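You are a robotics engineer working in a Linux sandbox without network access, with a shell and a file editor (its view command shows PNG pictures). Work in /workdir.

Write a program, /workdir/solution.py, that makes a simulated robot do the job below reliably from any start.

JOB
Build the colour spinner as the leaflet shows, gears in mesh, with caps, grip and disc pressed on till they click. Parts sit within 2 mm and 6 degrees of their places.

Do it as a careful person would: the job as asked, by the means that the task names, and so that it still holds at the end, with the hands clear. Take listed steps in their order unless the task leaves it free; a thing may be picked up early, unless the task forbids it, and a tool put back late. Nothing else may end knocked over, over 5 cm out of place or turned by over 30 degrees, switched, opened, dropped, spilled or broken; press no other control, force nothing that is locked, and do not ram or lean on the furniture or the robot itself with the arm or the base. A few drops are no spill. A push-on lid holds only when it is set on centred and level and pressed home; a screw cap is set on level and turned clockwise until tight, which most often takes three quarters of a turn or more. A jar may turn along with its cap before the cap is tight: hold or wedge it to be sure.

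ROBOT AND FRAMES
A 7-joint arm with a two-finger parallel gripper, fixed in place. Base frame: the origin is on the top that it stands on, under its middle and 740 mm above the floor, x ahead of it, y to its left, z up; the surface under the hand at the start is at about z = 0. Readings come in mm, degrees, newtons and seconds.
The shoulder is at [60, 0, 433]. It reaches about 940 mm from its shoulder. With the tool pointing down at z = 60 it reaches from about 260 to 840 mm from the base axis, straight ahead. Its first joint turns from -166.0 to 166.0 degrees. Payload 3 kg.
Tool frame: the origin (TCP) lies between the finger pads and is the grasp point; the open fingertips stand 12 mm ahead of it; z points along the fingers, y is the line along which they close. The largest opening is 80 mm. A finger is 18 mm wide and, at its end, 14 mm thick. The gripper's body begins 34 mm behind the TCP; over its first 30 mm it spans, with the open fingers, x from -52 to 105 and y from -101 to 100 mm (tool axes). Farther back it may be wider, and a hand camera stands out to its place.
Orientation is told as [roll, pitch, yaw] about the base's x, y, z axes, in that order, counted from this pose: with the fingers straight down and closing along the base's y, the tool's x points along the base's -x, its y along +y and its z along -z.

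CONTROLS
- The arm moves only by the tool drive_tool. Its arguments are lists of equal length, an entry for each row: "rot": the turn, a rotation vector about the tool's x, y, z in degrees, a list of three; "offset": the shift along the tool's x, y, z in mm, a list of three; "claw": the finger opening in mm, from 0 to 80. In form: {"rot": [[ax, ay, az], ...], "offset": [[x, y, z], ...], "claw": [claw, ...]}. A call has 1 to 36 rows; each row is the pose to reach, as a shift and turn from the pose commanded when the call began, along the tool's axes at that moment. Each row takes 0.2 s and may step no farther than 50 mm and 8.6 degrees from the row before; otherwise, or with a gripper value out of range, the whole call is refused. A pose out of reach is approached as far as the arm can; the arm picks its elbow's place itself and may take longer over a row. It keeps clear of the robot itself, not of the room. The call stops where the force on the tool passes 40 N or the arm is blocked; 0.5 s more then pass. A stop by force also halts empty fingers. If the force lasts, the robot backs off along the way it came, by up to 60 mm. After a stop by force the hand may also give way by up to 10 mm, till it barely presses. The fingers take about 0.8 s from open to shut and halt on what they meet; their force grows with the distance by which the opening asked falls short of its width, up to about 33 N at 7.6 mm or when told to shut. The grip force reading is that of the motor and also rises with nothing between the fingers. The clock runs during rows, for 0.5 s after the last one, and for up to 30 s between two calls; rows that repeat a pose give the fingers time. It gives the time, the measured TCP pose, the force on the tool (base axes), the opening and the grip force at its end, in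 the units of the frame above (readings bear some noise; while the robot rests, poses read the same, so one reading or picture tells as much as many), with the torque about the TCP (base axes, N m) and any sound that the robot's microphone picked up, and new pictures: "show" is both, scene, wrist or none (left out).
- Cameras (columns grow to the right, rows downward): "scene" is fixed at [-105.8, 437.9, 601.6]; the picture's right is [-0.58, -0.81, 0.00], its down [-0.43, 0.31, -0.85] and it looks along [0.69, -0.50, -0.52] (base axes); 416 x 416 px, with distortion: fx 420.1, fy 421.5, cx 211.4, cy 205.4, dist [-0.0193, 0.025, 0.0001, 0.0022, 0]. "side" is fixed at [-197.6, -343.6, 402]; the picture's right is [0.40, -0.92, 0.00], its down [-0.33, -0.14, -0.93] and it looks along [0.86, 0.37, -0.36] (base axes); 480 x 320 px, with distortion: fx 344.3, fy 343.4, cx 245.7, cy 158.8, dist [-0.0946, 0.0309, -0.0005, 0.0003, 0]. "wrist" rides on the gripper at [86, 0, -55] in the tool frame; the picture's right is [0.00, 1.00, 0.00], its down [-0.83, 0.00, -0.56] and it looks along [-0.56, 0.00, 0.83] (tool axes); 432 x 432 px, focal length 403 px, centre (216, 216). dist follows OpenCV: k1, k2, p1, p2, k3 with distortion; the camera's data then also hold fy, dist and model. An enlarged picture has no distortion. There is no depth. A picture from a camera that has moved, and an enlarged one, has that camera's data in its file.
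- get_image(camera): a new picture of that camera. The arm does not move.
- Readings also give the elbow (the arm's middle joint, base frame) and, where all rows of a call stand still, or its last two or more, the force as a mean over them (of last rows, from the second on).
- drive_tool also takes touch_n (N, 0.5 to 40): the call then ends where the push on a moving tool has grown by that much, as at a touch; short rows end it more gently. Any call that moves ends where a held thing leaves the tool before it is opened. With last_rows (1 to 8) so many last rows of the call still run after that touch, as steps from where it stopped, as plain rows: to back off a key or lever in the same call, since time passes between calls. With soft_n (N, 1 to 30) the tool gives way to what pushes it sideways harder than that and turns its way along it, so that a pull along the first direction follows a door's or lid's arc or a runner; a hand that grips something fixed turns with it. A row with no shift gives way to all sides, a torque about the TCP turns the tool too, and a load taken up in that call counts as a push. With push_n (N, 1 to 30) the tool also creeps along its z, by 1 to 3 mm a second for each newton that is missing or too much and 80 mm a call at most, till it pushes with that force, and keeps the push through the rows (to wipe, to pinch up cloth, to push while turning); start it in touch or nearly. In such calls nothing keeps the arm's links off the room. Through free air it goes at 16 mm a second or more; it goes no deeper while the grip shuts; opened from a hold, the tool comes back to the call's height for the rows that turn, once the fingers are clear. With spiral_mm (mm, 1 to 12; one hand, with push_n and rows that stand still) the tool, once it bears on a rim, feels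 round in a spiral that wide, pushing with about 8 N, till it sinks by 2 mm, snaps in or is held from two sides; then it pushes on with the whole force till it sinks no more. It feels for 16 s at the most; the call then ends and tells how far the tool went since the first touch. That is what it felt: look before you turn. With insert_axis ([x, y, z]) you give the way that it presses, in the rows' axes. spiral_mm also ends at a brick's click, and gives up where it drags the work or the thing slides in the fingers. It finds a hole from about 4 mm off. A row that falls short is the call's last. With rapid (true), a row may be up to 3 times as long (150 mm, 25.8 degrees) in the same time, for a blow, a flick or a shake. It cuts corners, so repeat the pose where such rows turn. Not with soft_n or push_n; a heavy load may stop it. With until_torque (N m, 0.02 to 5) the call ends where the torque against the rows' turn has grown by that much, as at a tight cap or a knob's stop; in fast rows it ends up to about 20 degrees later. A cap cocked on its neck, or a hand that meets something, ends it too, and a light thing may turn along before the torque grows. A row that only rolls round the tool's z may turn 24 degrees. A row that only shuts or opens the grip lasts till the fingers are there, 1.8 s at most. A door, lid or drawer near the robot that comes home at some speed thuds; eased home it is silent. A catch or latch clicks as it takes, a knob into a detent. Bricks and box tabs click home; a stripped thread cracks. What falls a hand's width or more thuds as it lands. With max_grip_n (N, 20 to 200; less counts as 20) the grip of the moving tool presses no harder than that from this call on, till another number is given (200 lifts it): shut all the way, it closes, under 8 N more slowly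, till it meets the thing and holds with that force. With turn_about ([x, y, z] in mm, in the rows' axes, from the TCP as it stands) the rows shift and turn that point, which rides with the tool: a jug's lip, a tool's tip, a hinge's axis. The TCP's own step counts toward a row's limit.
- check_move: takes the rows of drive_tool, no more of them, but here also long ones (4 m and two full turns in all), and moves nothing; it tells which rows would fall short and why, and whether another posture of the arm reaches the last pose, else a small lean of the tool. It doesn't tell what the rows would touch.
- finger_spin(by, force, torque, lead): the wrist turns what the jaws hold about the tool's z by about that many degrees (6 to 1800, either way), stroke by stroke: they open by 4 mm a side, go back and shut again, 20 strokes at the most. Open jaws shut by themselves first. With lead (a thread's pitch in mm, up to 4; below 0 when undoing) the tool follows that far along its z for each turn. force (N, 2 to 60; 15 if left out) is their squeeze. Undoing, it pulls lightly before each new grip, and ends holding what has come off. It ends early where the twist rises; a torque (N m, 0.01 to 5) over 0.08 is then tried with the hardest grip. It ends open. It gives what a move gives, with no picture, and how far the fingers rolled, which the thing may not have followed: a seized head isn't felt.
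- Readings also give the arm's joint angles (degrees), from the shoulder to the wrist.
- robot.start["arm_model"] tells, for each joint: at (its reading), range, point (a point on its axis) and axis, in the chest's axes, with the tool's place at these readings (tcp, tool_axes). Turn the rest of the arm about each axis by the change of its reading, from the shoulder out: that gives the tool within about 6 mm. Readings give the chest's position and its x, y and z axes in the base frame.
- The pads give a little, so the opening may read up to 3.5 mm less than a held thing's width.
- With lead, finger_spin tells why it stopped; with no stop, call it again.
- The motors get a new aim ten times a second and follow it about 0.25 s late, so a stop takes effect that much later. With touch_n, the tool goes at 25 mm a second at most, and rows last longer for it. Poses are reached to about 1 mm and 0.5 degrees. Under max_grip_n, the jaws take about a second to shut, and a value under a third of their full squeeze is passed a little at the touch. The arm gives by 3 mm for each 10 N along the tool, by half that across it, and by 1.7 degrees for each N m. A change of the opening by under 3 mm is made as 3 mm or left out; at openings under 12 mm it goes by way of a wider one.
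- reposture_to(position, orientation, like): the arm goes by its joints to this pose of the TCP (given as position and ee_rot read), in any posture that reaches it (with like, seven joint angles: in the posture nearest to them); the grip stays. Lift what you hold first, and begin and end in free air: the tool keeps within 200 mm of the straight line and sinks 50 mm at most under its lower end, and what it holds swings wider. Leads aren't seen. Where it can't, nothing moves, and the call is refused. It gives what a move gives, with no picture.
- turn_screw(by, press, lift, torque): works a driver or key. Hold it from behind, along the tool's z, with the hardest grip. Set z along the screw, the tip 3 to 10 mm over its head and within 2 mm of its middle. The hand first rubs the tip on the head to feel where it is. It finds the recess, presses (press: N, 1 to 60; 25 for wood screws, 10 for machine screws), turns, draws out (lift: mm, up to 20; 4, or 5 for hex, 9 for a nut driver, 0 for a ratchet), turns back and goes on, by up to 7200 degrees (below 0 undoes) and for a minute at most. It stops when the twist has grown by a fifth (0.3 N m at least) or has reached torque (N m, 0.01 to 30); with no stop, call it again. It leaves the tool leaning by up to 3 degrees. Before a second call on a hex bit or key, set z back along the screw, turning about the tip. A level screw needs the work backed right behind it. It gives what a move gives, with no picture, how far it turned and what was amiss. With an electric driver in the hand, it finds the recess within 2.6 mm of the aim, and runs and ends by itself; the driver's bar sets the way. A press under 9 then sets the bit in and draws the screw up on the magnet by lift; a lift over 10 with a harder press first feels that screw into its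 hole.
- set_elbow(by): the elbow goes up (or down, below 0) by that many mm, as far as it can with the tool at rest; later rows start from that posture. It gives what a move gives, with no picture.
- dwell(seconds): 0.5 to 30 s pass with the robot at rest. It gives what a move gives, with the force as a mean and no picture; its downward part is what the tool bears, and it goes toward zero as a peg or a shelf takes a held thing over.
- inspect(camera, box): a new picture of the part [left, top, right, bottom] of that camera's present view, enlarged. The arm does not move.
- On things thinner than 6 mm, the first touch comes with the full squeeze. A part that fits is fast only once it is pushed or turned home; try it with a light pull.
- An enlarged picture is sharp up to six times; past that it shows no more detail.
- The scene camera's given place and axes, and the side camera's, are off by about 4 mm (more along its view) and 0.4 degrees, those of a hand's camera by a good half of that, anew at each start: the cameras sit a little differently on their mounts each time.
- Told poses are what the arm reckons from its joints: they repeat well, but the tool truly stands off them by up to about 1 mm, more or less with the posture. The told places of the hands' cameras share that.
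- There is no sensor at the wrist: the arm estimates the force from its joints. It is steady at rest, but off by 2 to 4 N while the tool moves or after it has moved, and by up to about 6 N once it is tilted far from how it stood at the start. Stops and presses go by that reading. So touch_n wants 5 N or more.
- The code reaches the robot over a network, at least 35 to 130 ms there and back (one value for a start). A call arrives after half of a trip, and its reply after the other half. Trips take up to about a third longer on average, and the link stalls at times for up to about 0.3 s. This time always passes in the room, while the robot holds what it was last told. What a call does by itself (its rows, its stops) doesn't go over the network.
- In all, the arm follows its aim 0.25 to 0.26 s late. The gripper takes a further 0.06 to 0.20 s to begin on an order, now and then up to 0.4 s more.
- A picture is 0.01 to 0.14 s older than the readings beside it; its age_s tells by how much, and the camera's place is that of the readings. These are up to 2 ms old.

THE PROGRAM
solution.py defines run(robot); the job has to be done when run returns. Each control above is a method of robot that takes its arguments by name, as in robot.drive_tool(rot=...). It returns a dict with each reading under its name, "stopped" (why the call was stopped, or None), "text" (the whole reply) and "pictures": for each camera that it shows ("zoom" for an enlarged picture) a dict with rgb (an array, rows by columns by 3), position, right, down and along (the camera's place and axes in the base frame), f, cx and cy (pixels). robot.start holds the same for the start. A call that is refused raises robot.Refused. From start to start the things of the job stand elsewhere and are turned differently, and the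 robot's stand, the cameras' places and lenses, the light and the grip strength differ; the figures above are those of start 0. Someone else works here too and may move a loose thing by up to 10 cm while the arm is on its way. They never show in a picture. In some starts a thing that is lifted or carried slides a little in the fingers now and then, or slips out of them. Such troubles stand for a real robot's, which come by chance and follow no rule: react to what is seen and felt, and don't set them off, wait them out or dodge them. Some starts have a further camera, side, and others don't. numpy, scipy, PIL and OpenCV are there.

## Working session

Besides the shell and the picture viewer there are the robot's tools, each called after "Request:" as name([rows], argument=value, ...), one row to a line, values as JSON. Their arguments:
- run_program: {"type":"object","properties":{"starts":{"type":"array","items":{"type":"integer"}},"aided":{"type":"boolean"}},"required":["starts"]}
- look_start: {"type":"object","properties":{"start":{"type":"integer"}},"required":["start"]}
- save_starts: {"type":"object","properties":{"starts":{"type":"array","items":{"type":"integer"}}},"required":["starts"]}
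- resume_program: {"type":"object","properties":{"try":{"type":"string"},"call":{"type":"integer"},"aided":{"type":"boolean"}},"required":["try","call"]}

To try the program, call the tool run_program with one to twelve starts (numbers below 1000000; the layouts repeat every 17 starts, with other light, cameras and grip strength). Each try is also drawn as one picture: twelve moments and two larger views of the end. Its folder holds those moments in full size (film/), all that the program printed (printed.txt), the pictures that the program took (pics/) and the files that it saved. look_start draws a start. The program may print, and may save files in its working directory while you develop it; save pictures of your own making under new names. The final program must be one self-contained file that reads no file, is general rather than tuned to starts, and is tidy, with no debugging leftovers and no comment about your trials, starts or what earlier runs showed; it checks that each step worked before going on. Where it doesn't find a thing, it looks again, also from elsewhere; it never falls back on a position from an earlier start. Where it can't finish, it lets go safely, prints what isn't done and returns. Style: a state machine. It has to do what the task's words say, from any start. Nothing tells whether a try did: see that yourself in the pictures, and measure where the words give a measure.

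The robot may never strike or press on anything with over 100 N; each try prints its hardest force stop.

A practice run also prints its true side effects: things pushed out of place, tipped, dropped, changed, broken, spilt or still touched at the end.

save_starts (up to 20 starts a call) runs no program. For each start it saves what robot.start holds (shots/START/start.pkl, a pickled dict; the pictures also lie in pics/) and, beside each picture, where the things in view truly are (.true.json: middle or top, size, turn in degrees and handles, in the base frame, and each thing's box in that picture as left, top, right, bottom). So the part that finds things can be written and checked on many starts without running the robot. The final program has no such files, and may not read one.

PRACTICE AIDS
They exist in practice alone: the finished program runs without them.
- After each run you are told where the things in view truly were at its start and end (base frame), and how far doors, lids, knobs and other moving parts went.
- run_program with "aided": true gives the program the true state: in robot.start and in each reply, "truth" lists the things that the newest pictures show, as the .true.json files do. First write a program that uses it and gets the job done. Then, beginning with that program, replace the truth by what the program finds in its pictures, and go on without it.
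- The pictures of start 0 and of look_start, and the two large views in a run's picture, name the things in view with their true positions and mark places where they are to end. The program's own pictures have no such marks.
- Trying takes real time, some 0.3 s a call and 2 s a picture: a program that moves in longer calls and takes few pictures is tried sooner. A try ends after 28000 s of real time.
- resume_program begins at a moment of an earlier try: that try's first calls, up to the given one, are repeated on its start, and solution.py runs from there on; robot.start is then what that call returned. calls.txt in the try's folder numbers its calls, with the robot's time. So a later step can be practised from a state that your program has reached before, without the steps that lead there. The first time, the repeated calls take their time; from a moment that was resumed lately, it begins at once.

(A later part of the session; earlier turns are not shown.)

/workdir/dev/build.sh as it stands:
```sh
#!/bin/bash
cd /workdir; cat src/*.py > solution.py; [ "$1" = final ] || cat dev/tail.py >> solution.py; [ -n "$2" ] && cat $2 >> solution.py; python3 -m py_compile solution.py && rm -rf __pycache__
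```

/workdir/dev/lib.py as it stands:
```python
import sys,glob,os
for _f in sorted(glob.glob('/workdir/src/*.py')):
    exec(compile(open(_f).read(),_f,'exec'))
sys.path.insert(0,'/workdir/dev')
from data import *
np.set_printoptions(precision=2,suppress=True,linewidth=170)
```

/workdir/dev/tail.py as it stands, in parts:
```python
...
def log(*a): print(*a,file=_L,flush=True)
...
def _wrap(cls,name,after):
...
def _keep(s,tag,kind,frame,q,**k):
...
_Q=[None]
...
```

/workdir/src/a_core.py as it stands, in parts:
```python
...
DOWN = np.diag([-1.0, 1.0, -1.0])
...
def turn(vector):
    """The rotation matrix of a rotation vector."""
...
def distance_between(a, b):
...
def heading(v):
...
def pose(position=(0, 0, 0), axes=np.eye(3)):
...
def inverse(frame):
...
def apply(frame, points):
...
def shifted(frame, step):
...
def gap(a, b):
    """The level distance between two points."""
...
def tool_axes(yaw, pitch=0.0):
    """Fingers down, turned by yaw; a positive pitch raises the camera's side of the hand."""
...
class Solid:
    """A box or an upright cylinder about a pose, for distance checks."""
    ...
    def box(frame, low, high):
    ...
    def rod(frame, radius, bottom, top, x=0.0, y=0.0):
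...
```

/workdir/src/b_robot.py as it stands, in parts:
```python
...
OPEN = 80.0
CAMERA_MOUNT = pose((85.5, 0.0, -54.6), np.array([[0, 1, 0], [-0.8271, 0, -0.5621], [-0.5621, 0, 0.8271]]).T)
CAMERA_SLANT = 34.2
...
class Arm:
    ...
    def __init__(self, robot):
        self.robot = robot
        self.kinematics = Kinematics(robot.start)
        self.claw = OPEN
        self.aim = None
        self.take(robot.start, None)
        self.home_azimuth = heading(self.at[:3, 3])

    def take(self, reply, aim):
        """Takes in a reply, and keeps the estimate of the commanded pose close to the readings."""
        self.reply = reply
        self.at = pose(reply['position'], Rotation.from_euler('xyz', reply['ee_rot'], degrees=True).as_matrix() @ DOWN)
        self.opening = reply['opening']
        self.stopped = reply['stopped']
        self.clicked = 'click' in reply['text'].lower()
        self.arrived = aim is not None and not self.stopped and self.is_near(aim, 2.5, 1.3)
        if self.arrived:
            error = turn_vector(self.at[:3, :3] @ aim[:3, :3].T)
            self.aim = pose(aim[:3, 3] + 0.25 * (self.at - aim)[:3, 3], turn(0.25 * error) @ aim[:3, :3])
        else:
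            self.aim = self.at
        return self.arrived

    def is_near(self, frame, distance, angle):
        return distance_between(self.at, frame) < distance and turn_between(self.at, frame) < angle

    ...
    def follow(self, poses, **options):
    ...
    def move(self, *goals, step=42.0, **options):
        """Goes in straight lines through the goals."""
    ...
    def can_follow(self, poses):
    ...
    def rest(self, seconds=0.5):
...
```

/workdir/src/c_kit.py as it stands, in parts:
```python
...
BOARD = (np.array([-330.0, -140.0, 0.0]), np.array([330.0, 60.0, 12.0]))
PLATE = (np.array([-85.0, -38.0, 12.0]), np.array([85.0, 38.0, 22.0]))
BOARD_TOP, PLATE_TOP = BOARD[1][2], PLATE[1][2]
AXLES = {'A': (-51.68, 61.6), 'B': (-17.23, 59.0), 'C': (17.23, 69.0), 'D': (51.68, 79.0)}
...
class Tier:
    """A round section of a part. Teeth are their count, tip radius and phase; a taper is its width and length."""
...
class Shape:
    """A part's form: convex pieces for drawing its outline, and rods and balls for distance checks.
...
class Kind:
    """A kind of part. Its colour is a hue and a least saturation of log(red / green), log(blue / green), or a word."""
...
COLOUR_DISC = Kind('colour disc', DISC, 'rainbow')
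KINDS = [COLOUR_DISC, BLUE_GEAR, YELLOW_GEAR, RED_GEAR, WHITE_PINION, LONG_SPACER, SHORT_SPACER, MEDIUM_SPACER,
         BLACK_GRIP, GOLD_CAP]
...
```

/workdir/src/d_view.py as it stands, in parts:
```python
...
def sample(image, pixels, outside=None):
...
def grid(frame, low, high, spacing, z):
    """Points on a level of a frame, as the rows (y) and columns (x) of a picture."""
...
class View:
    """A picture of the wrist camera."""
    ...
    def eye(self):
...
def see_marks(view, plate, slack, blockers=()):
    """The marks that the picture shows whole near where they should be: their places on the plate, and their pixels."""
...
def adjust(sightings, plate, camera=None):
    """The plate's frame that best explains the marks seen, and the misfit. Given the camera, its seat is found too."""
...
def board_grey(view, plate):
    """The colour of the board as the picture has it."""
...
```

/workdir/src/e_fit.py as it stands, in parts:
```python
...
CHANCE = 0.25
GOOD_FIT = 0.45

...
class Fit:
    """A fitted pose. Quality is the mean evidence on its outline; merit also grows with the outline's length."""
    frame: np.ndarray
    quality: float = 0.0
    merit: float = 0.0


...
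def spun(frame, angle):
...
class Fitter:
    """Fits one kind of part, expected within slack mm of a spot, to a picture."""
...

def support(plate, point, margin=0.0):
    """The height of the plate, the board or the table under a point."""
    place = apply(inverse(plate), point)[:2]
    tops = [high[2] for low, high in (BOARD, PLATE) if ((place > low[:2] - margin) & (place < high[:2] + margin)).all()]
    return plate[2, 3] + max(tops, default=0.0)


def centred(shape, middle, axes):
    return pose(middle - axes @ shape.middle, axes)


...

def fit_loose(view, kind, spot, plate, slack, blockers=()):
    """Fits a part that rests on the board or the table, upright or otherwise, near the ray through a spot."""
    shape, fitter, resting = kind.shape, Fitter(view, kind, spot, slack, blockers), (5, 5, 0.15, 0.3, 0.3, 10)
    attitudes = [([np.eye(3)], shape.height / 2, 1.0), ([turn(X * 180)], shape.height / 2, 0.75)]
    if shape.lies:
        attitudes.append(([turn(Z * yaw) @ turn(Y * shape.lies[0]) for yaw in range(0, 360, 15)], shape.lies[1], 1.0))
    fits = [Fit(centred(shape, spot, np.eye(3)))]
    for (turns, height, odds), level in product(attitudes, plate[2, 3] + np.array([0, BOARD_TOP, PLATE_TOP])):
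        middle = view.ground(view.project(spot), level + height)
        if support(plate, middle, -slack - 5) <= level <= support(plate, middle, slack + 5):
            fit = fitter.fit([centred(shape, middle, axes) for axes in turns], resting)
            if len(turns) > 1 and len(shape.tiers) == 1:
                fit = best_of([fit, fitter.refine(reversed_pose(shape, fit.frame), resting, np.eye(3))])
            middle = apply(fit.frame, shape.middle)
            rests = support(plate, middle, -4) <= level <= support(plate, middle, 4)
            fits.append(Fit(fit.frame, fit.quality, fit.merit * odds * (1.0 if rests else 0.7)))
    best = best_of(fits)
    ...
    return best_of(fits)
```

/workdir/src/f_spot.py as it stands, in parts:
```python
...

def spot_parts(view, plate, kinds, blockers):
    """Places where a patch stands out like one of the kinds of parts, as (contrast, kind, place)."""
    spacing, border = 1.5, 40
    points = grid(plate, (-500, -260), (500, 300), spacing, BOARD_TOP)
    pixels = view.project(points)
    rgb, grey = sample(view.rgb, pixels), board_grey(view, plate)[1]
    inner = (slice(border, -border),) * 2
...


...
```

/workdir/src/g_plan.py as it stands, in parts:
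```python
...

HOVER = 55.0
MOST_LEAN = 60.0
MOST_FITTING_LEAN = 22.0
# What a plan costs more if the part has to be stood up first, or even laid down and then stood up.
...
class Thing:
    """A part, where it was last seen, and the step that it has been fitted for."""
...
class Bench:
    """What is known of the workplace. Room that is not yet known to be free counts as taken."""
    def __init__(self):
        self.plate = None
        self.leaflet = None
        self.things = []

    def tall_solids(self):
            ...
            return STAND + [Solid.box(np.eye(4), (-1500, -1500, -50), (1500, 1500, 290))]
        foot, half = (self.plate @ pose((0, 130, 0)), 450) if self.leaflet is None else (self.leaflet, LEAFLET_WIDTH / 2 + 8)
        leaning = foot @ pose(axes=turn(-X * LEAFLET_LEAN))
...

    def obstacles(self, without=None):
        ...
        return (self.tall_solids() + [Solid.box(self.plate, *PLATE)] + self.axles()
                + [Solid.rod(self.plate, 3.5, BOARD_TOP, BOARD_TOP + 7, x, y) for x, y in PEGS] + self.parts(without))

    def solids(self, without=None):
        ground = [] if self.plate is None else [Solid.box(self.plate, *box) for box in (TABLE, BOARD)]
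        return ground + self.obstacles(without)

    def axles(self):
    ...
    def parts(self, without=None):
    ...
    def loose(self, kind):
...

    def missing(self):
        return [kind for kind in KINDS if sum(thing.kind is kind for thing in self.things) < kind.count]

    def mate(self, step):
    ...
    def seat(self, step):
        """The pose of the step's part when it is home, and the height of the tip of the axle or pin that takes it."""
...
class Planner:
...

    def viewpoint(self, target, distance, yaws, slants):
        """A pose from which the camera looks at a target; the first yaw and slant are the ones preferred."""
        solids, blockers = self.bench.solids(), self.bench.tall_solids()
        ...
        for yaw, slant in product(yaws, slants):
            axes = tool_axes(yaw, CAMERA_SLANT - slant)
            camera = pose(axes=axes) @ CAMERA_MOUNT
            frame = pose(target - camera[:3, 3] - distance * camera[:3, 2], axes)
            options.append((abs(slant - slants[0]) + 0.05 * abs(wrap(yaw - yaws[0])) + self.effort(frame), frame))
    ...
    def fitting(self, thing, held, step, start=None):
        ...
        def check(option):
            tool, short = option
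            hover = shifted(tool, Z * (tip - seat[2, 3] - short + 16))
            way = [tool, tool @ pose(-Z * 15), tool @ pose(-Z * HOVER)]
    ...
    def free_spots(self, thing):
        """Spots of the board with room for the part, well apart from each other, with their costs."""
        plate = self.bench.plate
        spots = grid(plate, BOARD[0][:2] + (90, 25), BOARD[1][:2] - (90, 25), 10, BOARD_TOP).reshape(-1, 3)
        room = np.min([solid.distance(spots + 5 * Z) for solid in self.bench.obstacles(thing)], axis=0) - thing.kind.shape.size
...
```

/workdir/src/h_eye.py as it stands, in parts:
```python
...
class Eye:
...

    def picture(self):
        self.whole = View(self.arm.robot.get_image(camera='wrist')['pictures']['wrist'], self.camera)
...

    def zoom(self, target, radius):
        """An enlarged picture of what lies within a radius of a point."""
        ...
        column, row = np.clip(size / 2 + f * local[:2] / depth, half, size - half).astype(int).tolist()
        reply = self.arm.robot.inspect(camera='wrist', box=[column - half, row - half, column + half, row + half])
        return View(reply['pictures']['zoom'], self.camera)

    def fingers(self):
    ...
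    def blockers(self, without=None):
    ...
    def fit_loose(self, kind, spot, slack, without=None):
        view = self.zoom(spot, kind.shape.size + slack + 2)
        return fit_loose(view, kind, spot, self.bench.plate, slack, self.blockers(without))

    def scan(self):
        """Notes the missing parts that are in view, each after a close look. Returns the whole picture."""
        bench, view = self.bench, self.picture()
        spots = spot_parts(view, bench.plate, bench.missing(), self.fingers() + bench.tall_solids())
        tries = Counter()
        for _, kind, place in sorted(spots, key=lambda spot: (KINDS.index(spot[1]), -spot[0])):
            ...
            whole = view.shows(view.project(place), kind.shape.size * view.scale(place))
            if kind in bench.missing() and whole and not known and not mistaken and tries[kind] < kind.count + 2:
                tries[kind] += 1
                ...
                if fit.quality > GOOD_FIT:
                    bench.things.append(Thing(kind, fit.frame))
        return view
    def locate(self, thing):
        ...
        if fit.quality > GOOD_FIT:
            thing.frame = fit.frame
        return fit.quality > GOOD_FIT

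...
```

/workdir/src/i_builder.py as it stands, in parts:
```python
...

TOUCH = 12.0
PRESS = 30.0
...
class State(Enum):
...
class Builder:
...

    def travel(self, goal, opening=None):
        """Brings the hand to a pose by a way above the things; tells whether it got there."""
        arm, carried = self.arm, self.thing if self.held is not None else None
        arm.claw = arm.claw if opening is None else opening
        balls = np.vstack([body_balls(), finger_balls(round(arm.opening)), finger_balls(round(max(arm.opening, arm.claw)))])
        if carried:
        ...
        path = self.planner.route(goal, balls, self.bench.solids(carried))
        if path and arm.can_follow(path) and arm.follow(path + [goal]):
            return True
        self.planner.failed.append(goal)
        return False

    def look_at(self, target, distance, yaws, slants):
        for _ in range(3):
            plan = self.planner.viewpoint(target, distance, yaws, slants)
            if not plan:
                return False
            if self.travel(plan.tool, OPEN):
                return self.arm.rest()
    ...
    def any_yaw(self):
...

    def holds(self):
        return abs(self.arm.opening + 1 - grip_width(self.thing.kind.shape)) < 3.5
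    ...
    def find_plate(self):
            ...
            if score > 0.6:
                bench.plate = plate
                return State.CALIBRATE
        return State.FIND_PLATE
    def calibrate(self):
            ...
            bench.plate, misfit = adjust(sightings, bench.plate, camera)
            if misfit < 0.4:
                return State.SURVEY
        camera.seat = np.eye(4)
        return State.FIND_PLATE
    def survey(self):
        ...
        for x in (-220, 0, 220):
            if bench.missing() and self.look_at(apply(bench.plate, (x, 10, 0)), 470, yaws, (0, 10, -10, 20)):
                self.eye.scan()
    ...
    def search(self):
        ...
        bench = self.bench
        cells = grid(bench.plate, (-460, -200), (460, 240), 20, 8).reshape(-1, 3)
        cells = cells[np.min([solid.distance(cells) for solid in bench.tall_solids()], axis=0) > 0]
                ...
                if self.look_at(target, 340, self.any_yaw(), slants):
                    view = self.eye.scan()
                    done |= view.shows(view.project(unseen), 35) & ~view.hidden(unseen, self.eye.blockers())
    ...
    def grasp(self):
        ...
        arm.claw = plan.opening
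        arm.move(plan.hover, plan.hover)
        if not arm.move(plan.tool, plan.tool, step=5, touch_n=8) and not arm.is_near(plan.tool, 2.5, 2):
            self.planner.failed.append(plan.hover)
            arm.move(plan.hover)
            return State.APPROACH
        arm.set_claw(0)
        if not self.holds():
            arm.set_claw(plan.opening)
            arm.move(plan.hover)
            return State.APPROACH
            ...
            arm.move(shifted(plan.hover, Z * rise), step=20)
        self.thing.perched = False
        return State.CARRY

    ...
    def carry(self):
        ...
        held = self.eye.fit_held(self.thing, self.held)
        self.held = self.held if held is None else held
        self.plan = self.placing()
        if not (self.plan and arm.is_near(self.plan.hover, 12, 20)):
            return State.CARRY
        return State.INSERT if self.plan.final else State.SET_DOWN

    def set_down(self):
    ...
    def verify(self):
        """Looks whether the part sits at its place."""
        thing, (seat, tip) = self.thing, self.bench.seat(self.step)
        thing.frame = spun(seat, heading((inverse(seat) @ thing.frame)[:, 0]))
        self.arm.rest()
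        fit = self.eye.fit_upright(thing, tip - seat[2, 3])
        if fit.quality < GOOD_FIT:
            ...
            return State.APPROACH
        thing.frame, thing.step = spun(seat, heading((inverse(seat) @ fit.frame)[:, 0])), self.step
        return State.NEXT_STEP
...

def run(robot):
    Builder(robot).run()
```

```bash
cd /workdir && python3 - <<'E'
def sub(p,*pairs):
    s=open(p).read()
    for a,b in zip(pairs[::2],pairs[1::2]):
        assert a in s,(p,a)
        s=s.replace(a,b)
    open(p,'w').write(s)
def between(p,a,b,new):
    s=open(p).read(); i=s.index(a); j=s.index(b,i) if b else len(s); open(p,'w').write(s[:i]+new+s[j:])
import inspect
open('dev/ed.py','w').write('''def sub(p,*pairs):
    p='/workdir/src/'+p if '/' not in p else p
    s=open(p).read()
    for a,b in zip(pairs[::2],pairs[1::2]):
        assert a in s,(p,a)
        s=s.replace(a,b)
    open(p,'w').write(s)
def between(p,a,b,new):
    p='/workdir/src/'+p if '/' not in p else p
    s=open(p).read(); i=s.index(a); j=s.index(b,i) if b else len(s); open(p,'w').write(s[:i]+new+s[j:])
''')
exec(open('dev/ed.py').read())
sub('b_robot.py',"pose((85.5, 0.0, -54.6)","pose((85.6, 0.0, -54.65)",
"        self.aim = None\n","        self.aim = None\n        self.offset, self.comparisons = np.zeros(3), 0\n",
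"""        self.at = pose(reply['position'], Rotation.from_euler('xyz', reply['ee_rot'], degrees=True).as_matrix() @ DOWN)""",
"""        axes = Rotation.from_euler('xyz', reply['ee_rot'], degrees=True).as_matrix() @ DOWN
        self.at = pose(reply['position'] + self.offset, axes)""",
"    def is_near(self",'''    def compare(self, camera):
        """Learns by how much the readings stand off the places told for the wrist camera."""
        self.comparisons += 1
        change = (camera @ inverse(CAMERA_MOUNT) - self.at)[:3, 3] / self.comparisons
        self.offset, self.at, self.aim = self.offset + change, shifted(self.at, change), shifted(self.aim, change)

    def make_up(self, share):
        """Lets the next move make up for a share of the last one's level error."""
        self.aim = shifted(self.aim, share * (self.at - self.aim)[:3, 3] * (1, 1, 0))

    def is_near(self''')
sub('c_kit.py',"KINDS = [","AXLE_TIP = Kind('axle tip', Shape([Tier(0, 0.9, 3.0, taper=(0.9, 0.9))], (0, 0.9)), 'white')\nKINDS = [")
between('e_fit.py',"def support(","def centred","")
sub('e_fit.py',"def fit_loose(view, kind, spot, plate, slack","def fit_loose(view, kind, spot, bench, slack","product(attitudes, plate[2, 3] +","product(attitudes, bench.board[2, 3] +","support(plate, ","bench.support(")
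sub('f_spot.py',"def spot_parts(view, plate, kinds","def spot_parts(view, bench, kinds","grid(plate, (-500, -260)","grid(bench.board, (-500, -260)","rgb, grey = sample(view.rgb, pixels), board_grey(view, plate)[1]","rgb, grey = sample(view.rgb, pixels), board_grey(view, bench.board)[1]","support(plate, ","bench.support(")
sub('g_plan.py',"""    frame: np.ndarray
    step: Step = None""","""    frame: np.ndarray
    quality: float = 1.0
    step: Step = None""",
"""        self.plate = None
        self.leaflet = None
        self.things = []
""",'''        self.plate = self.board = self.leaflet = None
        self.things = []

    def move_plate(self, frame):
        """The plate lies loose on the board, and takes along what sits on its axles."""
        change, self.plate = frame @ inverse(self.plate), frame
        for thing in self.things:
            if thing.step or thing.perched:
                thing.frame = change @ thing.frame

    def support(self, point, margin=0.0):
        """The height of the plate, the board or the table under a point."""
        for frame, (low, high) in ((self.plate, PLATE), (self.board, BOARD)):
            place = apply(inverse(frame), point)[:2]
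            if ((place > low[:2] - margin) & (place < high[:2] + margin)).all():
                return self.board[2, 3] + high[2]
        return self.board[2, 3]
''',
"(self.plate @ pose((0, 130, 0)), 450)","(self.board @ pose((0, 130, 0)), 450)",
"Solid.rod(self.plate, 3.5, BOARD_TOP","Solid.rod(self.board, 3.5, BOARD_TOP",
"[Solid.box(self.plate, *box) for box","[Solid.box(self.board, *box) for box",
"""    def missing(self):
        return [kind for kind in KINDS if sum(thing.kind is kind for thing in self.things) < kind.count]
""",'''    def missing(self, least_quality=0.0):
        return [kind for kind in KINDS
                if sum(thing.kind is kind and thing.quality > least_quality for thing in self.things) < kind.count]

    def note(self, new):
        """Notes a part. Of too many of a kind, the one that fitted its picture worst was a mistake."""
        self.things.append(new)
        if sum(thing.kind is new.kind for thing in self.things) > new.kind.count:
            self.things.remove(min(self.loose(new.kind), key=lambda thing: thing.quality))
''',
"HOVER = 55.0","HOVER = 55.0\nSIGHTING_HEIGHT = 48.0",
"(tip - seat[2, 3] - short + 16)","(tip - seat[2, 3] - short + SIGHTING_HEIGHT)",
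"""        plate = self.bench.plate
        spots = grid(plate,""","""        plate = self.bench.board
        spots = grid(plate,""")
sub('e_fit.py',"GOOD_FIT = 0.45","GOOD_FIT, SURE_FIT = 0.45, 0.58")
between('h_eye.py',"    def picture(self)","    def zoom",'''    def view_in(self, reply, name):
        view = View(reply['pictures'][name], self.camera)
        self.arm.compare(view.told)
        return view

    def picture(self):
        self.whole = self.view_in(self.arm.robot.get_image(camera='wrist'), 'wrist')
        return self.whole

''')
sub('h_eye.py',"""        reply = self.arm.robot.inspect(camera='wrist', box=[column - half, row - half, column + half, row + half])
        return View(reply['pictures']['zoom'], self.camera)""","""        box = [column - half, row - half, column + half, row + half]
        return self.view_in(self.arm.robot.inspect(camera='wrist', box=box), 'zoom')""",
"spot, self.bench.plate, slack","spot, self.bench, slack",
"def scan(self):","def scan(self, plate_too=False):",
"""        spots = spot_parts(view, bench.plate, bench.missing(), self.fingers() + bench.tall_solids())
""","""        blockers = self.fingers() + bench.tall_solids() + [Solid.box(bench.plate, PLATE[0] - 3, PLATE[1] + (3, 3, 8))] * (not plate_too)
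        spots = spot_parts(view, bench, bench.missing(SURE_FIT), blockers)
""","if kind in bench.missing() and whole","if kind in bench.missing(SURE_FIT) and whole",
"bench.things.append(Thing(kind, fit.frame))","bench.note(Thing(kind, fit.frame, fit.quality))",
"            thing.frame = fit.frame\n","            thing.frame, thing.quality = fit.frame, fit.quality\n")
s=open('src/h_eye.py').read()+'''
    def sight(self, step, blockers):
        """Measures the axle's tip, or the part whose pin takes the step's part; tells whether it is about where it should be."""
        bench, (x, top) = self.bench, AXLES[step.axle]
        if step.mate and step.clicks:
            target = bench.mate(step)
        else:
            target = Thing(AXLE_TIP, bench.plate @ pose((x, 0, top - AXLE_TIP.shape.height)))
        view = self.zoom(target.middle, target.kind.shape.size + 8)
        fitter = Fitter(view, target.kind, target.middle, 3, blockers + self.fingers() + bench.parts(target))
        fit = fitter.fit([target.frame], (2, 2, 0.1, 0.3, 0.3, 0.1))
        if fit.quality < GOOD_FIT or gap(fit.frame[:3, 3], target.frame[:3, 3]) > 2.5:
            return False
        bench.move_plate(shifted(bench.plate, (fit.frame - target.frame)[:3, 3] * (1, 1, 0)))
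        target.frame = spun(target.frame, heading((inverse(target.frame) @ fit.frame)[:, 0]))
        return True

    def track_plate(self):
        """Measures the plate anew by its marks; tells whether they are near their last places."""
        bench = self.bench
        view, plate = self.zoom(apply(bench.plate, (-12, -15, PLATE_TOP)), 88), bench.plate
        for slack in (10, 3):
            marks = see_marks(view, plate, slack, self.blockers())
            if len(marks) < 3:
                return False
            plate, misfit = adjust([(view, marks)], plate)
        if misfit < 0.5:
            bench.move_plate(plate)
        return misfit < 0.5
'''
open('src/h_eye.py','w').write(s)
sub('i_builder.py',"TOUCH = 12.0","TOUCH = 16.0",
"        arm.claw = arm.claw if opening is None else opening\n","        arm.claw = arm.claw if carried else opening\n",
"def travel(self, goal, opening=None)","def travel(self, goal, opening=OPEN)",
"self.travel(plan.tool, OPEN)","self.travel(plan.tool)",
"                bench.plate = plate\n","                bench.plate = bench.board = plate\n",
"            if misfit < 0.4:\n","            if misfit < 0.4:\n                bench.board = bench.plate\n",
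"if bench.missing() and self.look_at(apply(bench.plate, (x","if bench.missing(SURE_FIT) and self.look_at(apply(bench.plate, (x",
"cells = grid(bench.plate,","cells = grid(bench.board,",
"view = self.eye.scan()","view = self.eye.scan(plate_too=self.last_seen is not None)",
"    def holds(self):",'''    def track_plate(self):
        """Measures the plate from the side of its letters; if it is not there, looks for it from above first."""
        bench = self.bench
        for _ in range(3):
            yaws = heading(bench.plate[:3, 1]) + np.array([0, 20, -20, 40, -40, 60, -60])
            if self.look_at(apply(bench.plate, (0, -10, 35)), 200, yaws, (42, 32, 50, 20)) and self.eye.track_plate():
                return True
            self.planner.failed.append(self.arm.aim)
            if self.look_at(bench.plate[:3, 3], 450, self.any_yaw(), (0, 10, 20)):
                score, plate = find_plate(self.eye.picture())
                if score > 0.4:
                    bench.move_plate(shifted(plate, Z * bench.board[2, 3]))
        return False

    def holds(self):''',
"""        self.held = self.held if held is None else held
""","""        self.held = self.held if held is None else held
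        self.thing.frame = arm.at @ self.held
        if plan.final and not self.eye.sight(self.step, []) and not self.plate_checked:
            self.plate_checked = True
            return State.CARRY if self.track_plate() else State.GIVE_UP
""",
"        self.thing.perched = False\n","        self.thing.perched = self.plate_checked = False\n",
"""        arm.move(plan.hover, plan.hover)
        goal = shifted(plan.tool, -Z)
""","""        arm.move(plan.hover)
        for height in (10, 2.5):
            arm.move(*[shifted(plan.hover, Z * (height - SIGHTING_HEIGHT))] * 2, step=12)
            arm.make_up(0.5)
        goal = shifted(plan.tool, -Z)
""",
"""        thing, (seat, tip) = self.thing, self.bench.seat(self.step)
        thing.frame = spun(seat, heading((inverse(seat) @ thing.frame)[:, 0]))
        self.arm.rest()
""","""        if not self.track_plate():
            return State.GIVE_UP
        thing, (seat, tip) = self.thing, self.bench.seat(self.step)
        thing.frame = spun(seat, heading((inverse(seat) @ thing.frame)[:, 0]))
""","thing.frame, thing.step = spun(seat, heading((inverse(seat) @ fit.frame)[:, 0])), self.step","thing.frame, thing.step, thing.quality = spun(seat, heading((inverse(seat) @ fit.frame)[:, 0])), self.step, 1.0")
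sub('h_eye.py',"def sight(self, step, blockers):","def sight(self, step):","blockers + self.fingers() + bench.parts(target)","self.fingers() + bench.parts(target)")
sub('i_builder.py',"self.eye.sight(self.step, [])","self.eye.sight(self.step)")
s=open('dev/tail.py').read().replace("def run(robot):","""def _e(s,r,a,t):
    k=s.bench.mate(a[0]).kind if a[0].mate and a[0].clicks else AXLE_TIP
    h,tr=_keep(s,'sight',k,_Q[0].frame,_Q[0].quality); log('  ',h,r)
_wrap(Eye,'sight',_e)
_wrap(Eye,'track_plate',lambda s,r,a,t: r or log('  ',_keep(s,'PLATE NOT TRACKED',AXLE_TIP,None,0)))
_mp=Bench.move_plate
def _m(s,f): d=inverse(s.plate)@f; log('   plate moved %.2f %.2f %.2fdeg'%(d[0,3],d[1,3],heading(d[:3,0]))); _mp(s,f)
Bench.move_plate=_m
def run(robot):""")
open('dev/tail.py','w').write(s)
E
dev/build.sh
```

```text
(no output)
```

Request:
run_program(starts=[0], aided=true)

```text
start 0: the program ran to its end; ended at 296 s after 231 calls; force stops 0; side effects: gear double is still touched; picture: runs/013_start0/film.png
truly, at the start (base frame, mm): gear plate middle [495.0, -60.0, 46.0], turned -180.0 degrees; tall pinion middle [465.0, -159.0, 26.0], turned 89.0 degrees; short spacer middle [780.0, 120.0, 5.0], turned 114.0 degrees; medium spacer middle [286.0, 20.0, 22.0], turned -90.0 degrees; long spacer middle [654.0, -10.0, 27.0], turned -87.0 degrees; double gear middle [787.0, -46.0, 22.0], turned 115.0 degrees; double gear middle [235.0, -70.0, 22.0], turned -180.0 degrees; crank gear middle [335.0, -70.0, 25.0], turned -180.0 degrees; axle cap middle [673.0, 107.0, 7.0], turned 12.0 degrees; axle cap middle [489.0, 65.0, 19.0], turned -26.0 degrees; axle cap middle [215.0, -129.0, 7.0], turned -85.0 degrees; crank grip middle [439.0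, 59.0, 20.0], turned -178.0 degrees; colour disc middle [605.0, 38.0, 18.0], turned 180.0 degrees; gear project board middle [495.0, -20.0, 10.0], turned 180.0 degrees
truly, at the end (base frame, mm): gear plate middle [495.0, -60.0, 46.0], turned 180.0 degrees; tall pinion middle [547.0, -60.0, 48.0], turned 91.0 degrees; medium spacer middle [478.0, -60.0, 32.0], turned -137.0 degrees; long spacer middle [654.0, -10.0, 27.0], turned -87.0 degrees; double gear middle [512.0, -60.0, 42.0], turned 172.0 degrees; double gear middle [646.0, -8.0, 403.0], turned 9.0 degrees; crank gear middle [335.0, -70.0, 25.0], turned 180.0 degrees; axle cap middle [673.0, 107.0, 7.0], turned 12.0 degrees; axle cap middle [489.0, 65.0, 19.0], turned -27.0 degrees; axle cap middle [215.0, -129.0, 7.0], turned -85.0 degrees; crank grip middle [438.0, 58.0, 20.0], turned -143.0 degrees; colour disc middle [605.0, 38.0, 18.0], turned 180.0 degrees; gear project board middle [495.0, -20.0, 10.0], turned 180.0 degrees
Not done: yellow gear on axle C; long spacer on axle D; crank gear on axle D; axle cap on axle B; axle cap on axle C; axle cap on axle D; crank grip on the crank gear; colour disc on the tall pinion
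```

```bash
cd /workdir && cat > dev/lg.sh <<'E'
#!/bin/bash
# lg.sh run-dir [from-pattern]
sed -n "/${2:-.}/,\$p" /workdir/runs/$1/log.txt | grep -v -E "^> (GRASP|CARRY|INSERT|VERIFY|NEXT|PRESS|SET_D)|touch_n': 8.*[0-9] $|set_e|plan fitting .* c[0-9] " | sed -e "s/drive //; s/'//g; s/  */ /g; s/stopped in row/row/" | cut -c1-${3:-200}
E
chmod +x dev/lg.sh; dev/lg.sh 013_start0 NEXT_STEP
```

```text
> APPROACH #62 t65 cpu14 tall pinion on axle A
 plan grasp [ 465. -160.9 39.2] y-100 p-0 r0 c8 0.7s
 v14 loose tall pinion q0.67 [29.6 99.3 0. ] tilt0.1 spin-162.1 truth-fit [-0.5 0.7 0.3] 0.8s
 plan grasp [ 465.5 -159.7 39.2] y-100 p-0 r0 c0 0.3s
 v15 held tall pinion q0.59 moved [ 0.9 0. -0.6] turned [-0.2 -0.6 -0. ] truth-fit [ 0.1 0.1 -1.4] 0.4s
 plate moved 0.00 0.20 -0.00deg
 v16 sight axle tip q0.79 True
 #81 {touch_n: 16.0} t94 [547.2, -60.5, 61.5] F [3.5, 3.5, 4.2] op 13.1 
 plate moved -0.21 0.16 -0.05deg
 v17 upright tall pinion q0.68 [-51.5 0.2 22.1] tilt0.2 spin-160.9 truth-fit [-0. 1.1 0.2] 0.3s
> APPROACH #89 t102 cpu17 short spacer on axle B
 plan grasp [780.3 116.9 14.2] y-70 p-0 r-0 c3 1.5s
 v18 loose short spacer q0.68 [-283.7 -181. -0. ] tilt0.1 spin-179.9 truth-fit [ 0.1 0.9 -0.2] 0.3s
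 plan grasp [779.9 119.1 14.2] y-70 p0 r0 c3 1.4s
 v19 held short spacer q0.69 moved [-0. 0. 0.1] turned [0.2 0.6 0. ] truth-fit [-0.7 0.2 0.5] 0.2s
 plate moved 0.09 -0.09 -0.00deg
 v20 sight axle tip q0.71 True
 #107 {touch_n: 16.0} t129 [513.3, -60.2, 35.6] F [2.1, 2.6, 0.0] op 15.0 
 plate moved -0.00 0.12 0.04deg
 v21 upright short spacer q0.62 [-17. 0.1 21.9] tilt0.2 spin-114.0 truth-fit [-0.5 1. -0.2] 0.3s
> APPROACH #115 t136 cpu21 blue gear on axle B
 plan grasp [787.1 -48.3 34.7] y-101 p-0 r0 c5 0.2s
 v22 loose blue gear q0.60 [-291.6 -15. 12.1] tilt0.0 spin-64.8 truth-fit [-0.1 0.7 0.2] 1.0s
 plan grasp [787.1 -46.7 34.8] y-101 p-0 r-0 c3 0.2s
> APPROACH #124 t150 cpu23 blue gear on axle B
 plan grasp [787.1 -46.7 34.8] y-101 p-0 r-0 c3 0.2s
 v23 loose blue gear q0.00 [-291.6 -15. 12.1] tilt0.0 spin-179.8 truth-fit [-28.1 53.7 0.2] 0.7s
> LOST #128 t152 cpu23 
> SEARCH #128 t152 cpu23 
 v24 loose blue gear q0.59 [-264.1 -69.2 12. ] tilt0.0 spin-65.7 truth-fit [-0.8 -0.6 0.2] 1.0s
> APPROACH #133 t156 cpu25 blue gear on axle B
 plan grasp [759.8 7.6 34.7] y-102 p0 r-0 c5 0.2s
 v25 loose blue gear q0.61 [-263.8 -68.6 12. ] tilt0.0 spin-65.7 truth-fit [-0.5 0. 0.2] 0.9s
 plan grasp [759.5 7. 34.8] y-102 p0 r0 c3 0.2s
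 v26 held blue gear q0.64 moved [0.5 0.2 0.5] turned [0.2 1.4 0. ] truth-fit [-0.3 0.1 0.2] 0.5s
 plate moved -0.12 -0.08 -0.00deg
 v27 sight axle tip q0.79 True
 #152 {touch_n: 16.0} t182 [513.2, -60.3, 54.8] F [-0.3, 1.4, 2.3] op 21.8 
 plate moved 0.25 -0.47 0.02deg
 v28 upright blue gear q0.61 [-17.3 0. 31.6] tilt0.8 spin-8.7 truth-fit [-0.5 0.3 0.6] 0.5s
> APPROACH #160 t188 cpu27 medium spacer on axle C
 plan grasp [287.7 19.4 34.7] y-130 p-15 r0 c27 4.6s
 v29 loose medium spacer q0.74 [208.7 -79.3 11.9] tilt0.1 spin-174.1 truth-fit [-0.8 0.5 -0.2] 0.3s
 plan grasp [287.5 20.4 34.6] y-130 p-15 r0 c24 2.0s
 v30 held medium spacer q0.62 moved [-1. 0.1 0.7] turned [-0.1 0. 0. ] truth-fit [0.3 0.7 0.1] 0.2s
 plate moved 0.65 0.57 -0.00deg
 v31 sight axle tip q0.79 True
 #180 {touch_n: 16.0} t227 [480.2, -60.0, 54.1] F [1.0, 2.9, -1.0] op 15.0 
 plate moved -0.74 -0.79 -0.03deg
 v32 upright medium spacer q0.65 [17.2 0.1 21.5] tilt0.8 spin138.0 truth-fit [-0.1 -0. 0.3] 0.5s
> APPROACH #190 t242 cpu36 yellow gear on axle C
 plan grasp [236.2 -72.3 36.2] y-36 p25 r0 c74 1.1s
 v33 loose yellow gear q0.69 [260.2 11.5 12. ] tilt0.1 spin-179.9 truth-fit [-0.2 0.8 0.2] 1.1s
 plan grasp [236.1 -71.4 36.2] y-36 p25 r-0 c71 1.1s
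 plan fitting None 0.0s
 plan setting_down [366.5 24.3 36.2] y-36 p25 r-0 c20 0.1s
 v34 held yellow gear q0.63 moved [-0.1 0. 0.3] turned [-0.2 0.5 -0.1] truth-fit [-0.5 0.4 0.4] 0.5s
 v35 held yellow gear q0.64 moved [ 0.2 0. -0.2] turned [-0.3 0.4 -0.1] truth-fit [-0.4 -0.4 -0.6] 0.5s
 v36 sight axle tip q0.00 False
 plate moved -156.20 121.39 -113.83deg
 (v37 PLATE NOT TRACKED axle tip q0.00, )
 plate moved 153.47 38.61 66.00deg
 (v38 PLATE NOT TRACKED axle tip q0.00, )
 plate moved -82.39 -209.21 -132.00deg
> GIVE_UP #230 t294 cpu44 
> FINISH #230 t294 cpu44 
> END #231 t296 cpu44 
```

```bash
cd /workdir && python3 - <<'E'
exec(open('dev/ed.py').read())
sub('g_plan.py',"MOST_FITTING_LEAN = 22.0","MOST_FITTING_LEAN = 26.0",
"""            hover = shifted(tool, Z * (tip - seat[2, 3] - short + SIGHTING_HEIGHT))
""","""            hover = shifted(tool, Z * (tip - seat[2, 3] - short)) @ pose((-0.3 * shape.radius, 0, -SIGHTING_HEIGHT))
""",
'''    def viewpoint(self, target, distance, yaws, slants):
        """A pose from which the camera looks at a target; the first yaw and slant are the ones preferred."""''',
'''    def viewpoint(self, target, distance, yaws, slants, high=0.0):
        """A pose from which the camera sees a target that high above its picture's middle; first choices are preferred."""''',
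"""            axes = tool_axes(yaw, CAMERA_SLANT - slant)
            camera = pose(axes=axes) @ CAMERA_MOUNT
""","""            axes = tool_axes(yaw, CAMERA_SLANT - high - slant)
            camera = pose(axes=axes) @ CAMERA_MOUNT @ pose(axes=turn(X * high))
""")
sub('i_builder.py',"self.planner.viewpoint(target, distance, yaws, slants)","self.planner.viewpoint(target, distance, yaws, slants, 0 if self.held is None else 14)",
"""        arm.move(plan.hover)
        for height in (10, 2.5):
            arm.move(*[shifted(plan.hover, Z * (height - SIGHTING_HEIGHT))] * 2, step=12)
            arm.make_up(0.5)
""","""        over = shifted(plan.tool, Z * (tip - (plan.tool @ self.held)[2, 3]))
        arm.move(shifted(over, Z * 28), step=15)
        for height in (10, 2.5):
            arm.move(*[shifted(over, Z * height)] * 2, step=12)
            arm.make_up(0.5)
""",
"""        if path and arm.can_follow(path) and arm.follow(path + [goal]):
            return True
        self.planner.failed.append(goal)
        return False
""","""        arrived = path and arm.can_follow(path) and arm.follow(path + [goal])
        if carried:
            carried.frame = arm.at @ self.held
        if not arrived:
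            self.planner.failed.append(goal)
        return arrived
""","""        self.thing.frame = arm.at @ self.held
        if not self.holds():""","""        if not self.holds():""")
between('i_builder.py',"    def track_plate(self):","    def holds",'''    def measure_plate(self):
        """Measures the plate from the side of its letters; tells whether it was there."""
        plate = self.bench.plate
        yaws = heading(plate[:3, 1]) + np.array([0, 20, -20, 40, -40, 60, -60])
        if self.look_at(apply(plate, (0, -10, 35)), 200, yaws, (42, 32, 50, 20)) and self.eye.track_plate():
            return True
        self.planner.failed.append(self.arm.aim)
        return False

    def track_plate(self):
        """Measures the plate. If it is not at its last place, looks for it from above."""
        bench, last = self.bench, self.bench.plate
        for _ in range(3):
            if self.measure_plate():
                return True
            if self.look_at(last[:3, 3], 450, self.any_yaw(), (0, 10, 20)):
                score, plate = find_plate(self.eye.picture())
                if score > 0.4 and distance_between(plate, last) < 150:
                    bench.move_plate(shifted(plate, Z * last[2, 3]))
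                    if self.measure_plate():
                        return True
                    bench.move_plate(last)
        return False

''')
E
python3 - <<'E'
exec(open('/workdir/dev/lib.py').read())
c=CAMERA_MOUNT@pose(axes=turn(X*14)); print(apply(inverse(CAMERA_MOUNT),apply(c,(0,0,100))), np.degrees(np.arctan2(-c[0,2],c[2,2])))
E
dev/build.sh
```

```text
[  0.   -24.19  97.03] 20.200162084394634
```

Request:
run_program(starts=[0], aided=true)

```text
start 0: the program ran to its end; ended at 570 s after 425 calls; force stops 0; side effects: none; picture: runs/014_start0/film.png
truly, at the start (base frame, mm): gear plate middle [495.0, -60.0, 46.0], turned -180.0 degrees; tall pinion middle [465.0, -159.0, 26.0], turned 89.0 degrees; short spacer middle [780.0, 120.0, 5.0], turned 114.0 degrees; medium spacer middle [286.0, 20.0, 22.0], turned -90.0 degrees; long spacer middle [654.0, -10.0, 27.0], turned -87.0 degrees; double gear middle [787.0, -46.0, 22.0], turned 115.0 degrees; double gear middle [235.0, -70.0, 22.0], turned -180.0 degrees; crank gear middle [335.0, -70.0, 25.0], turned -180.0 degrees; axle cap middle [673.0, 107.0, 7.0], turned 12.0 degrees; axle cap middle [489.0, 65.0, 19.0], turned -26.0 degrees; axle cap middle [215.0, -129.0, 7.0], turned -85.0 degrees; crank grip middle [439.0, 59.0, 20.0], turned -178.0 degrees; colour disc middle [605.0, 38.0, 18.0], turned 180.0 degrees; gear project board middle [495.0, -20.0, 10.0], turned 180.0 degrees
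truly, at the end (base frame, mm): gear plate middle [494.0, -61.0, 46.0], turned 179.0 degrees; tall pinion middle [546.0, -61.0, 48.0], turned 91.0 degrees; medium spacer middle [477.0, -61.0, 32.0], turned -23.0 degrees; long spacer middle [442.0, -60.0, 37.0], turned -25.0 degrees; double gear middle [511.0, -61.0, 42.0], turned 171.0 degrees; double gear middle [477.0, -60.0, 52.0], turned -178.0 degrees; crank gear middle [442.0, -60.0, 65.0], turned 179.0 degrees; axle cap middle [477.0, -61.0, 68.0], turned 29.0 degrees; axle cap middle [511.0, -61.0, 59.0], turned -2.0 degrees; axle cap middle [442.0, -60.0, 78.0], turned -55.0 degrees; crank grip middle [424.0, -60.0, 75.0], turned 77.0 degrees; colour disc middle [546.0, -61.0, 72.0], turned -180.0 degrees; gear project board middle [495.0, -20.0, 10.0], turned -180.0 degrees; colour spinner leaflet middle [411.0, -306.0, 133.0], turned 176.0 degrees
```

```bash
cd /workdir && dev/lg.sh 014_start0 "yellow gear on"
```

```text
> APPROACH #177 t229 cpu47 yellow gear on axle C
 plan grasp [236.7 -72.6 36. ] y-36 p25 r0 c39 0.7s
 v36 loose yellow gear q0.70 [260.9 14.5 12. ] tilt0.1 spin-178.8 truth-fit [0.1 0.8 0.4] 1.3s
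 plan grasp [235.8 -71.4 36. ] y-36 p25 r-0 c36 0.6s
 v37 held yellow gear q0.65 moved [-0. 0.1 0.8] turned [0.2 0.5 0.1] truth-fit [-0.1 -0.1 0.1] 0.5s
 plate moved 0.40 -0.33 -0.00deg
 v38 sight axle tip q0.80 True
 #196 {touch_n: 16.0} t256 [480.0, -61.8, 66.1] F [0.0, 3.0, 1.8] op 21.8 
 plate moved -0.47 0.21 0.02deg
 v39 upright yellow gear q0.62 [17.1 0.1 41.5] tilt1.3 spin-176.5 truth-fit [-0.1 0.6 0.9] 0.5s
> APPROACH #205 t264 cpu51 long spacer on axle D
 plan grasp [655. -11.7 43.6] y-71 p-0 r0 c4 2.9s
 v40 loose long spacer q0.71 [-157.3 -55.3 12. ] tilt0.1 spin-176.9 truth-fit [-0.7 0.3 -0. ] 0.3s
 plan grasp [654.6 -10.3 43.5] y-71 p0 r0 c3 2.8s
 v41 held long spacer q0.71 moved [-0.6 0.1 0.8] turned [0.4 0.2 0. ] truth-fit [-1.3 0.6 1. ] 0.2s
 plate moved 0.25 0.19 -0.00deg
 v42 sight axle tip q0.80 True
 #223 {touch_n: 16.0} t293 [444.7, -60.6, 63.4] F [1.4, 3.1, 0.0] op 15.0 
 plate moved -0.05 -0.26 -0.02deg
 v43 upright long spacer q0.65 [51.9 0.3 21.2] tilt1.4 spin-116.6 truth-fit [-0. 0.8 0.8] 0.5s
> APPROACH #231 t300 cpu58 crank gear on axle D
 plan grasp [336.5 -71.8 34.5] y-40 p5 r0 c12 2.3s
 v44 loose crank gear q0.60 [160.6 12.2 12. ] tilt0.1 spin1.0 truth-fit [-0.1 0.6 0.4] 1.4s
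 plan grasp [335.7 -71. 34.5] y-40 p5 r-0 c10 2.2s
 v45 held crank gear q0.62 moved [-0.1 -0. 1.2] turned [-0.6 0.2 -0.1] truth-fit [-0.8 0.5 1.2] 0.6s
 plate moved -0.16 0.24 -0.00deg
 v46 sight axle tip q0.79 True
 #249 {touch_n: 16.0} t328 [445.7, -61.2, 74.6] F [1.0, 1.1, -1.1] op 16.8 
 plate moved -0.07 -0.30 -0.07deg
 v47 upright crank gear q0.60 [51.7 0.3 51.3] tilt1.6 spin-0.9 truth-fit [-0.4 -0.3 1.1] 0.5s
> APPROACH #258 t337 cpu66 axle cap on axle B
 plan grasp [490.3 62.8 26.1] y-71 p-0 r-0 c3 1.3s
 v48 loose axle cap q0.82 [ 9.8 -126.8 11.9] tilt0.0 spin-179.4 truth-fit [-0.5 -0. 0.7] 0.3s
 plan grasp [489.5 65. 26. ] y-71 p0 r-0 c3 1.3s
 v49 held axle cap q0.78 moved [-1. 0.2 0.4] turned [-0.3 0. -0. ] truth-fit [-1.1 0.6 1.1] 0.2s
 plate moved -0.09 -0.17 -0.00deg
 v50 sight axle tip q0.78 True
 #276 {touch_n: 16.0} t360 [513.9, -61.5, 66.1] F [-0.1, 2.3, 4.9] op 12.9 
 #277 {push_n: 30.0} t362 [514.2, -61.8, 63.5] F [-6.5, 0.0, 28.5] op 13.1 heard: snap
 plate moved 0.01 0.19 0.02deg
 v51 upright axle cap q0.86 [-17.2 -0. 52.3] tilt0.2 spin-155.6 truth-fit [-0.5 0.4 0.3] 0.2s
> APPROACH #286 t370 cpu69 axle cap on axle C
 plan grasp [675. 104.8 14.1] y-71 p-0 r0 c3 1.0s
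 v52 loose axle cap q0.77 [-173.6 -173.1 -0. ] tilt0.1 spin-179.4 truth-fit [-0.9 0. 0.7] 0.3s
 plan grasp [673.9 107. 14. ] y-71 p0 r0 c3 0.9s
 v53 held axle cap q0.80 moved [-0.8 0.2 0.3] turned [-0.3 0.3 0. ] truth-fit [-1.1 0.7 1.2] 0.2s
 plate moved -0.13 0.22 -0.00deg
 v54 sight axle tip q0.81 True
 #304 {touch_n: 16.0} t394 [479.6, -60.8, 75.7] F [0.6, -0.7, 3.7] op 12.9 
 #305 {push_n: 30.0} t396 [479.6, -60.9, 73.6] F [-6.8, -1.4, 28.2] op 12.9 heard: snap
 plate moved 0.42 -0.62 -0.11deg
 v55 upright axle cap q0.62 [17.3 0. 61. ] tilt0.1 spin-161.3 truth-fit [-0.7 0.2 0.7] 0.2s
> APPROACH #314 t404 cpu73 axle cap on axle D
 plan grasp [ 217.6 -137. 16. ] y-81 p20 r-0 c55 2.3s
 v56 loose axle cap q0.74 [278.7 75. -0. ] tilt0.1 spin179.2 truth-fit [-0.5 0.5 0.7] 0.5s
 plan grasp [ 216.6 -137. 16. ] y-81 p20 r-0 c54 2.2s
 v57 held axle cap q0.75 moved [-0.6 0.2 1.5] turned [-0.2 0.2 -0.1] truth-fit [-0.2 0.7 1.1] 0.2s
 plate moved 0.37 0.56 -0.00deg
 v58 sight axle tip q0.78 True
 #332 {touch_n: 16.0} t431 [449.5, -66.4, 88.9] F [-0.9, 0.9, 3.2] op 12.9 
 #333 {push_n: 30.0} t434 [449.9, -67.5, 83.1] F [-3.7, 3.9, 29.7] op 13.1 heard: snap
 plate moved -0.55 0.19 0.08deg
 v59 upright axle cap q0.79 [51.8 0. 71.1] tilt0.1 spin-150.8 truth-fit [-0.3 0.1 0.6] 0.2s
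> APPROACH #343 t443 cpu79 crank grip on the crank gear
 plan grasp [443.6 56. 30.7] y-58 p44 r-10 c146 1.5s
 v60 loose crank grip q0.80 [ 68.7 -127.4 19.5] tilt90.1 spin127.9 truth-fit [0.6 0.5 0.4] 0.4s
 plan grasp [440.8 56.2 30.7] y-58 p44 r-10 c139 1.3s
 plan fitting None 0.0s
 plan setting_down [453.8 48.7 29.2] y-153 p-36 r0 c35 0.6s
 v61 held crank grip q0.74 moved [-0.6 -0.1 1.1] turned [-0.2 -0.2 0.2] truth-fit [0.1 0.3 0.7] 0.2s
 plan fitting None 0.0s
 plan setting_down [444.8 49.1 29.8] y-153 p-36 r-0 c27 0.1s
 #360 {touch_n: 6} t476 [445.5, 49.6, 29.7] F [0.2, 2.2, 0.6] op 13.9 
> APPROACH #363 t479 cpu83 crank grip on the crank gear
 plan grasp [436.1 44.8 28. ] y-133 p-0 r0 c2 0.6s
 NO ROUTE
 TRAVEL FAILED [436.1 44.8 83. ] y-133 p-0 r0 at [473.8 63.2 74.5] y-153 p-36 r-0 [-1.6, 39.4, 12.3, 122.0, -20.5, 56.5, -179.4]
> APPROACH #364 t481 cpu86 crank grip on the crank gear
 plan grasp [436.1 44.8 28. ] y147 p0 r0 c4 0.7s
 v62 loose crank grip q0.85 [ 60.8 -106.4 12.1] tilt0.2 spin-177.6 truth-fit [-1. 0.5 0.5] 0.4s
 plan grasp [437.9 45.5 28.1] y147 p0 r-0 c0 0.5s
 v63 held crank grip q0.81 moved [-0.8 0.1 0.4] turned [0. 0.5 0. ] truth-fit [0.2 0.2 1.4] 0.2s
 plate moved 0.33 0.27 -0.00deg
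 v64 sight crank gear q0.62 True
 #382 {touch_n: 16.0} t508 [427.8, -60.2, 79.6] F [-2.5, 1.5, 6.7] op 14.1 
 #383 {push_n: 30.0} t510 [427.7, -60.1, 77.7] F [-7.2, 0.5, 29.2] op 14.1 heard: snap
 plate moved -0.36 -1.09 0.04deg
 v65 upright crank grip q0.84 [69.6 -0.8 63.3] tilt0.1 spin-147.9 truth-fit [-0.6 -0.9 0.3] 0.3s
> APPROACH #393 t526 cpu89 colour disc on the tall pinion
 plan grasp [606.3 36.4 26.5] y-71 p-0 r0 c4 0.9s
 v66 loose colour disc q0.81 [-107.1 -101.6 11.9] tilt0.0 spin-179.0 truth-fit [-0.6 0.4 0.5] 0.2s
 plan grasp [605.6 37.6 26.5] y-71 p-0 r0 c3 0.9s
 v67 held colour disc q0.62 moved [-0. 0.1 -0.1] turned [0.1 0.2 0. ] truth-fit [-0.8 0.2 0.1] 0.2s
 plate moved -0.21 -0.13 -0.00deg
 v68 sight tall pinion q0.65 True
 #412 {touch_n: 16.0} t550 [548.7, -62.3, 85.5] F [-1.7, 1.9, 14.8] op 50.8 
 #413 {push_n: 10, spiral_mm: 4} t557 [546.3, -61.6, 81.3] F [0.8, -0.6, 3.0] op 50.8 the tool went since the first touch: [-2.8, 0.7, -4.0] | row 10: it sank and bears again, or is held from two side
 #414 {touch_n: 16.0} t558 [546.5, -61.6, 81.1] F [0.5, -0.1, 6.2] op 50.8 
 #415 {push_n: 30.0} t561 [546.5, -61.5, 79.8] F [-7.7, 1.5, 27.6] op 50.8 heard: snap
 plate moved 2.10 -0.08 0.41deg
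 v69 upright colour disc q0.75 [-51.8 0.1 65.9] tilt0.2 spin-179.4 truth-fit [-0.1 1.2 0.6] 0.2s
> FINISH #424 t568 cpu92 
> END #425 t570 cpu92 
```

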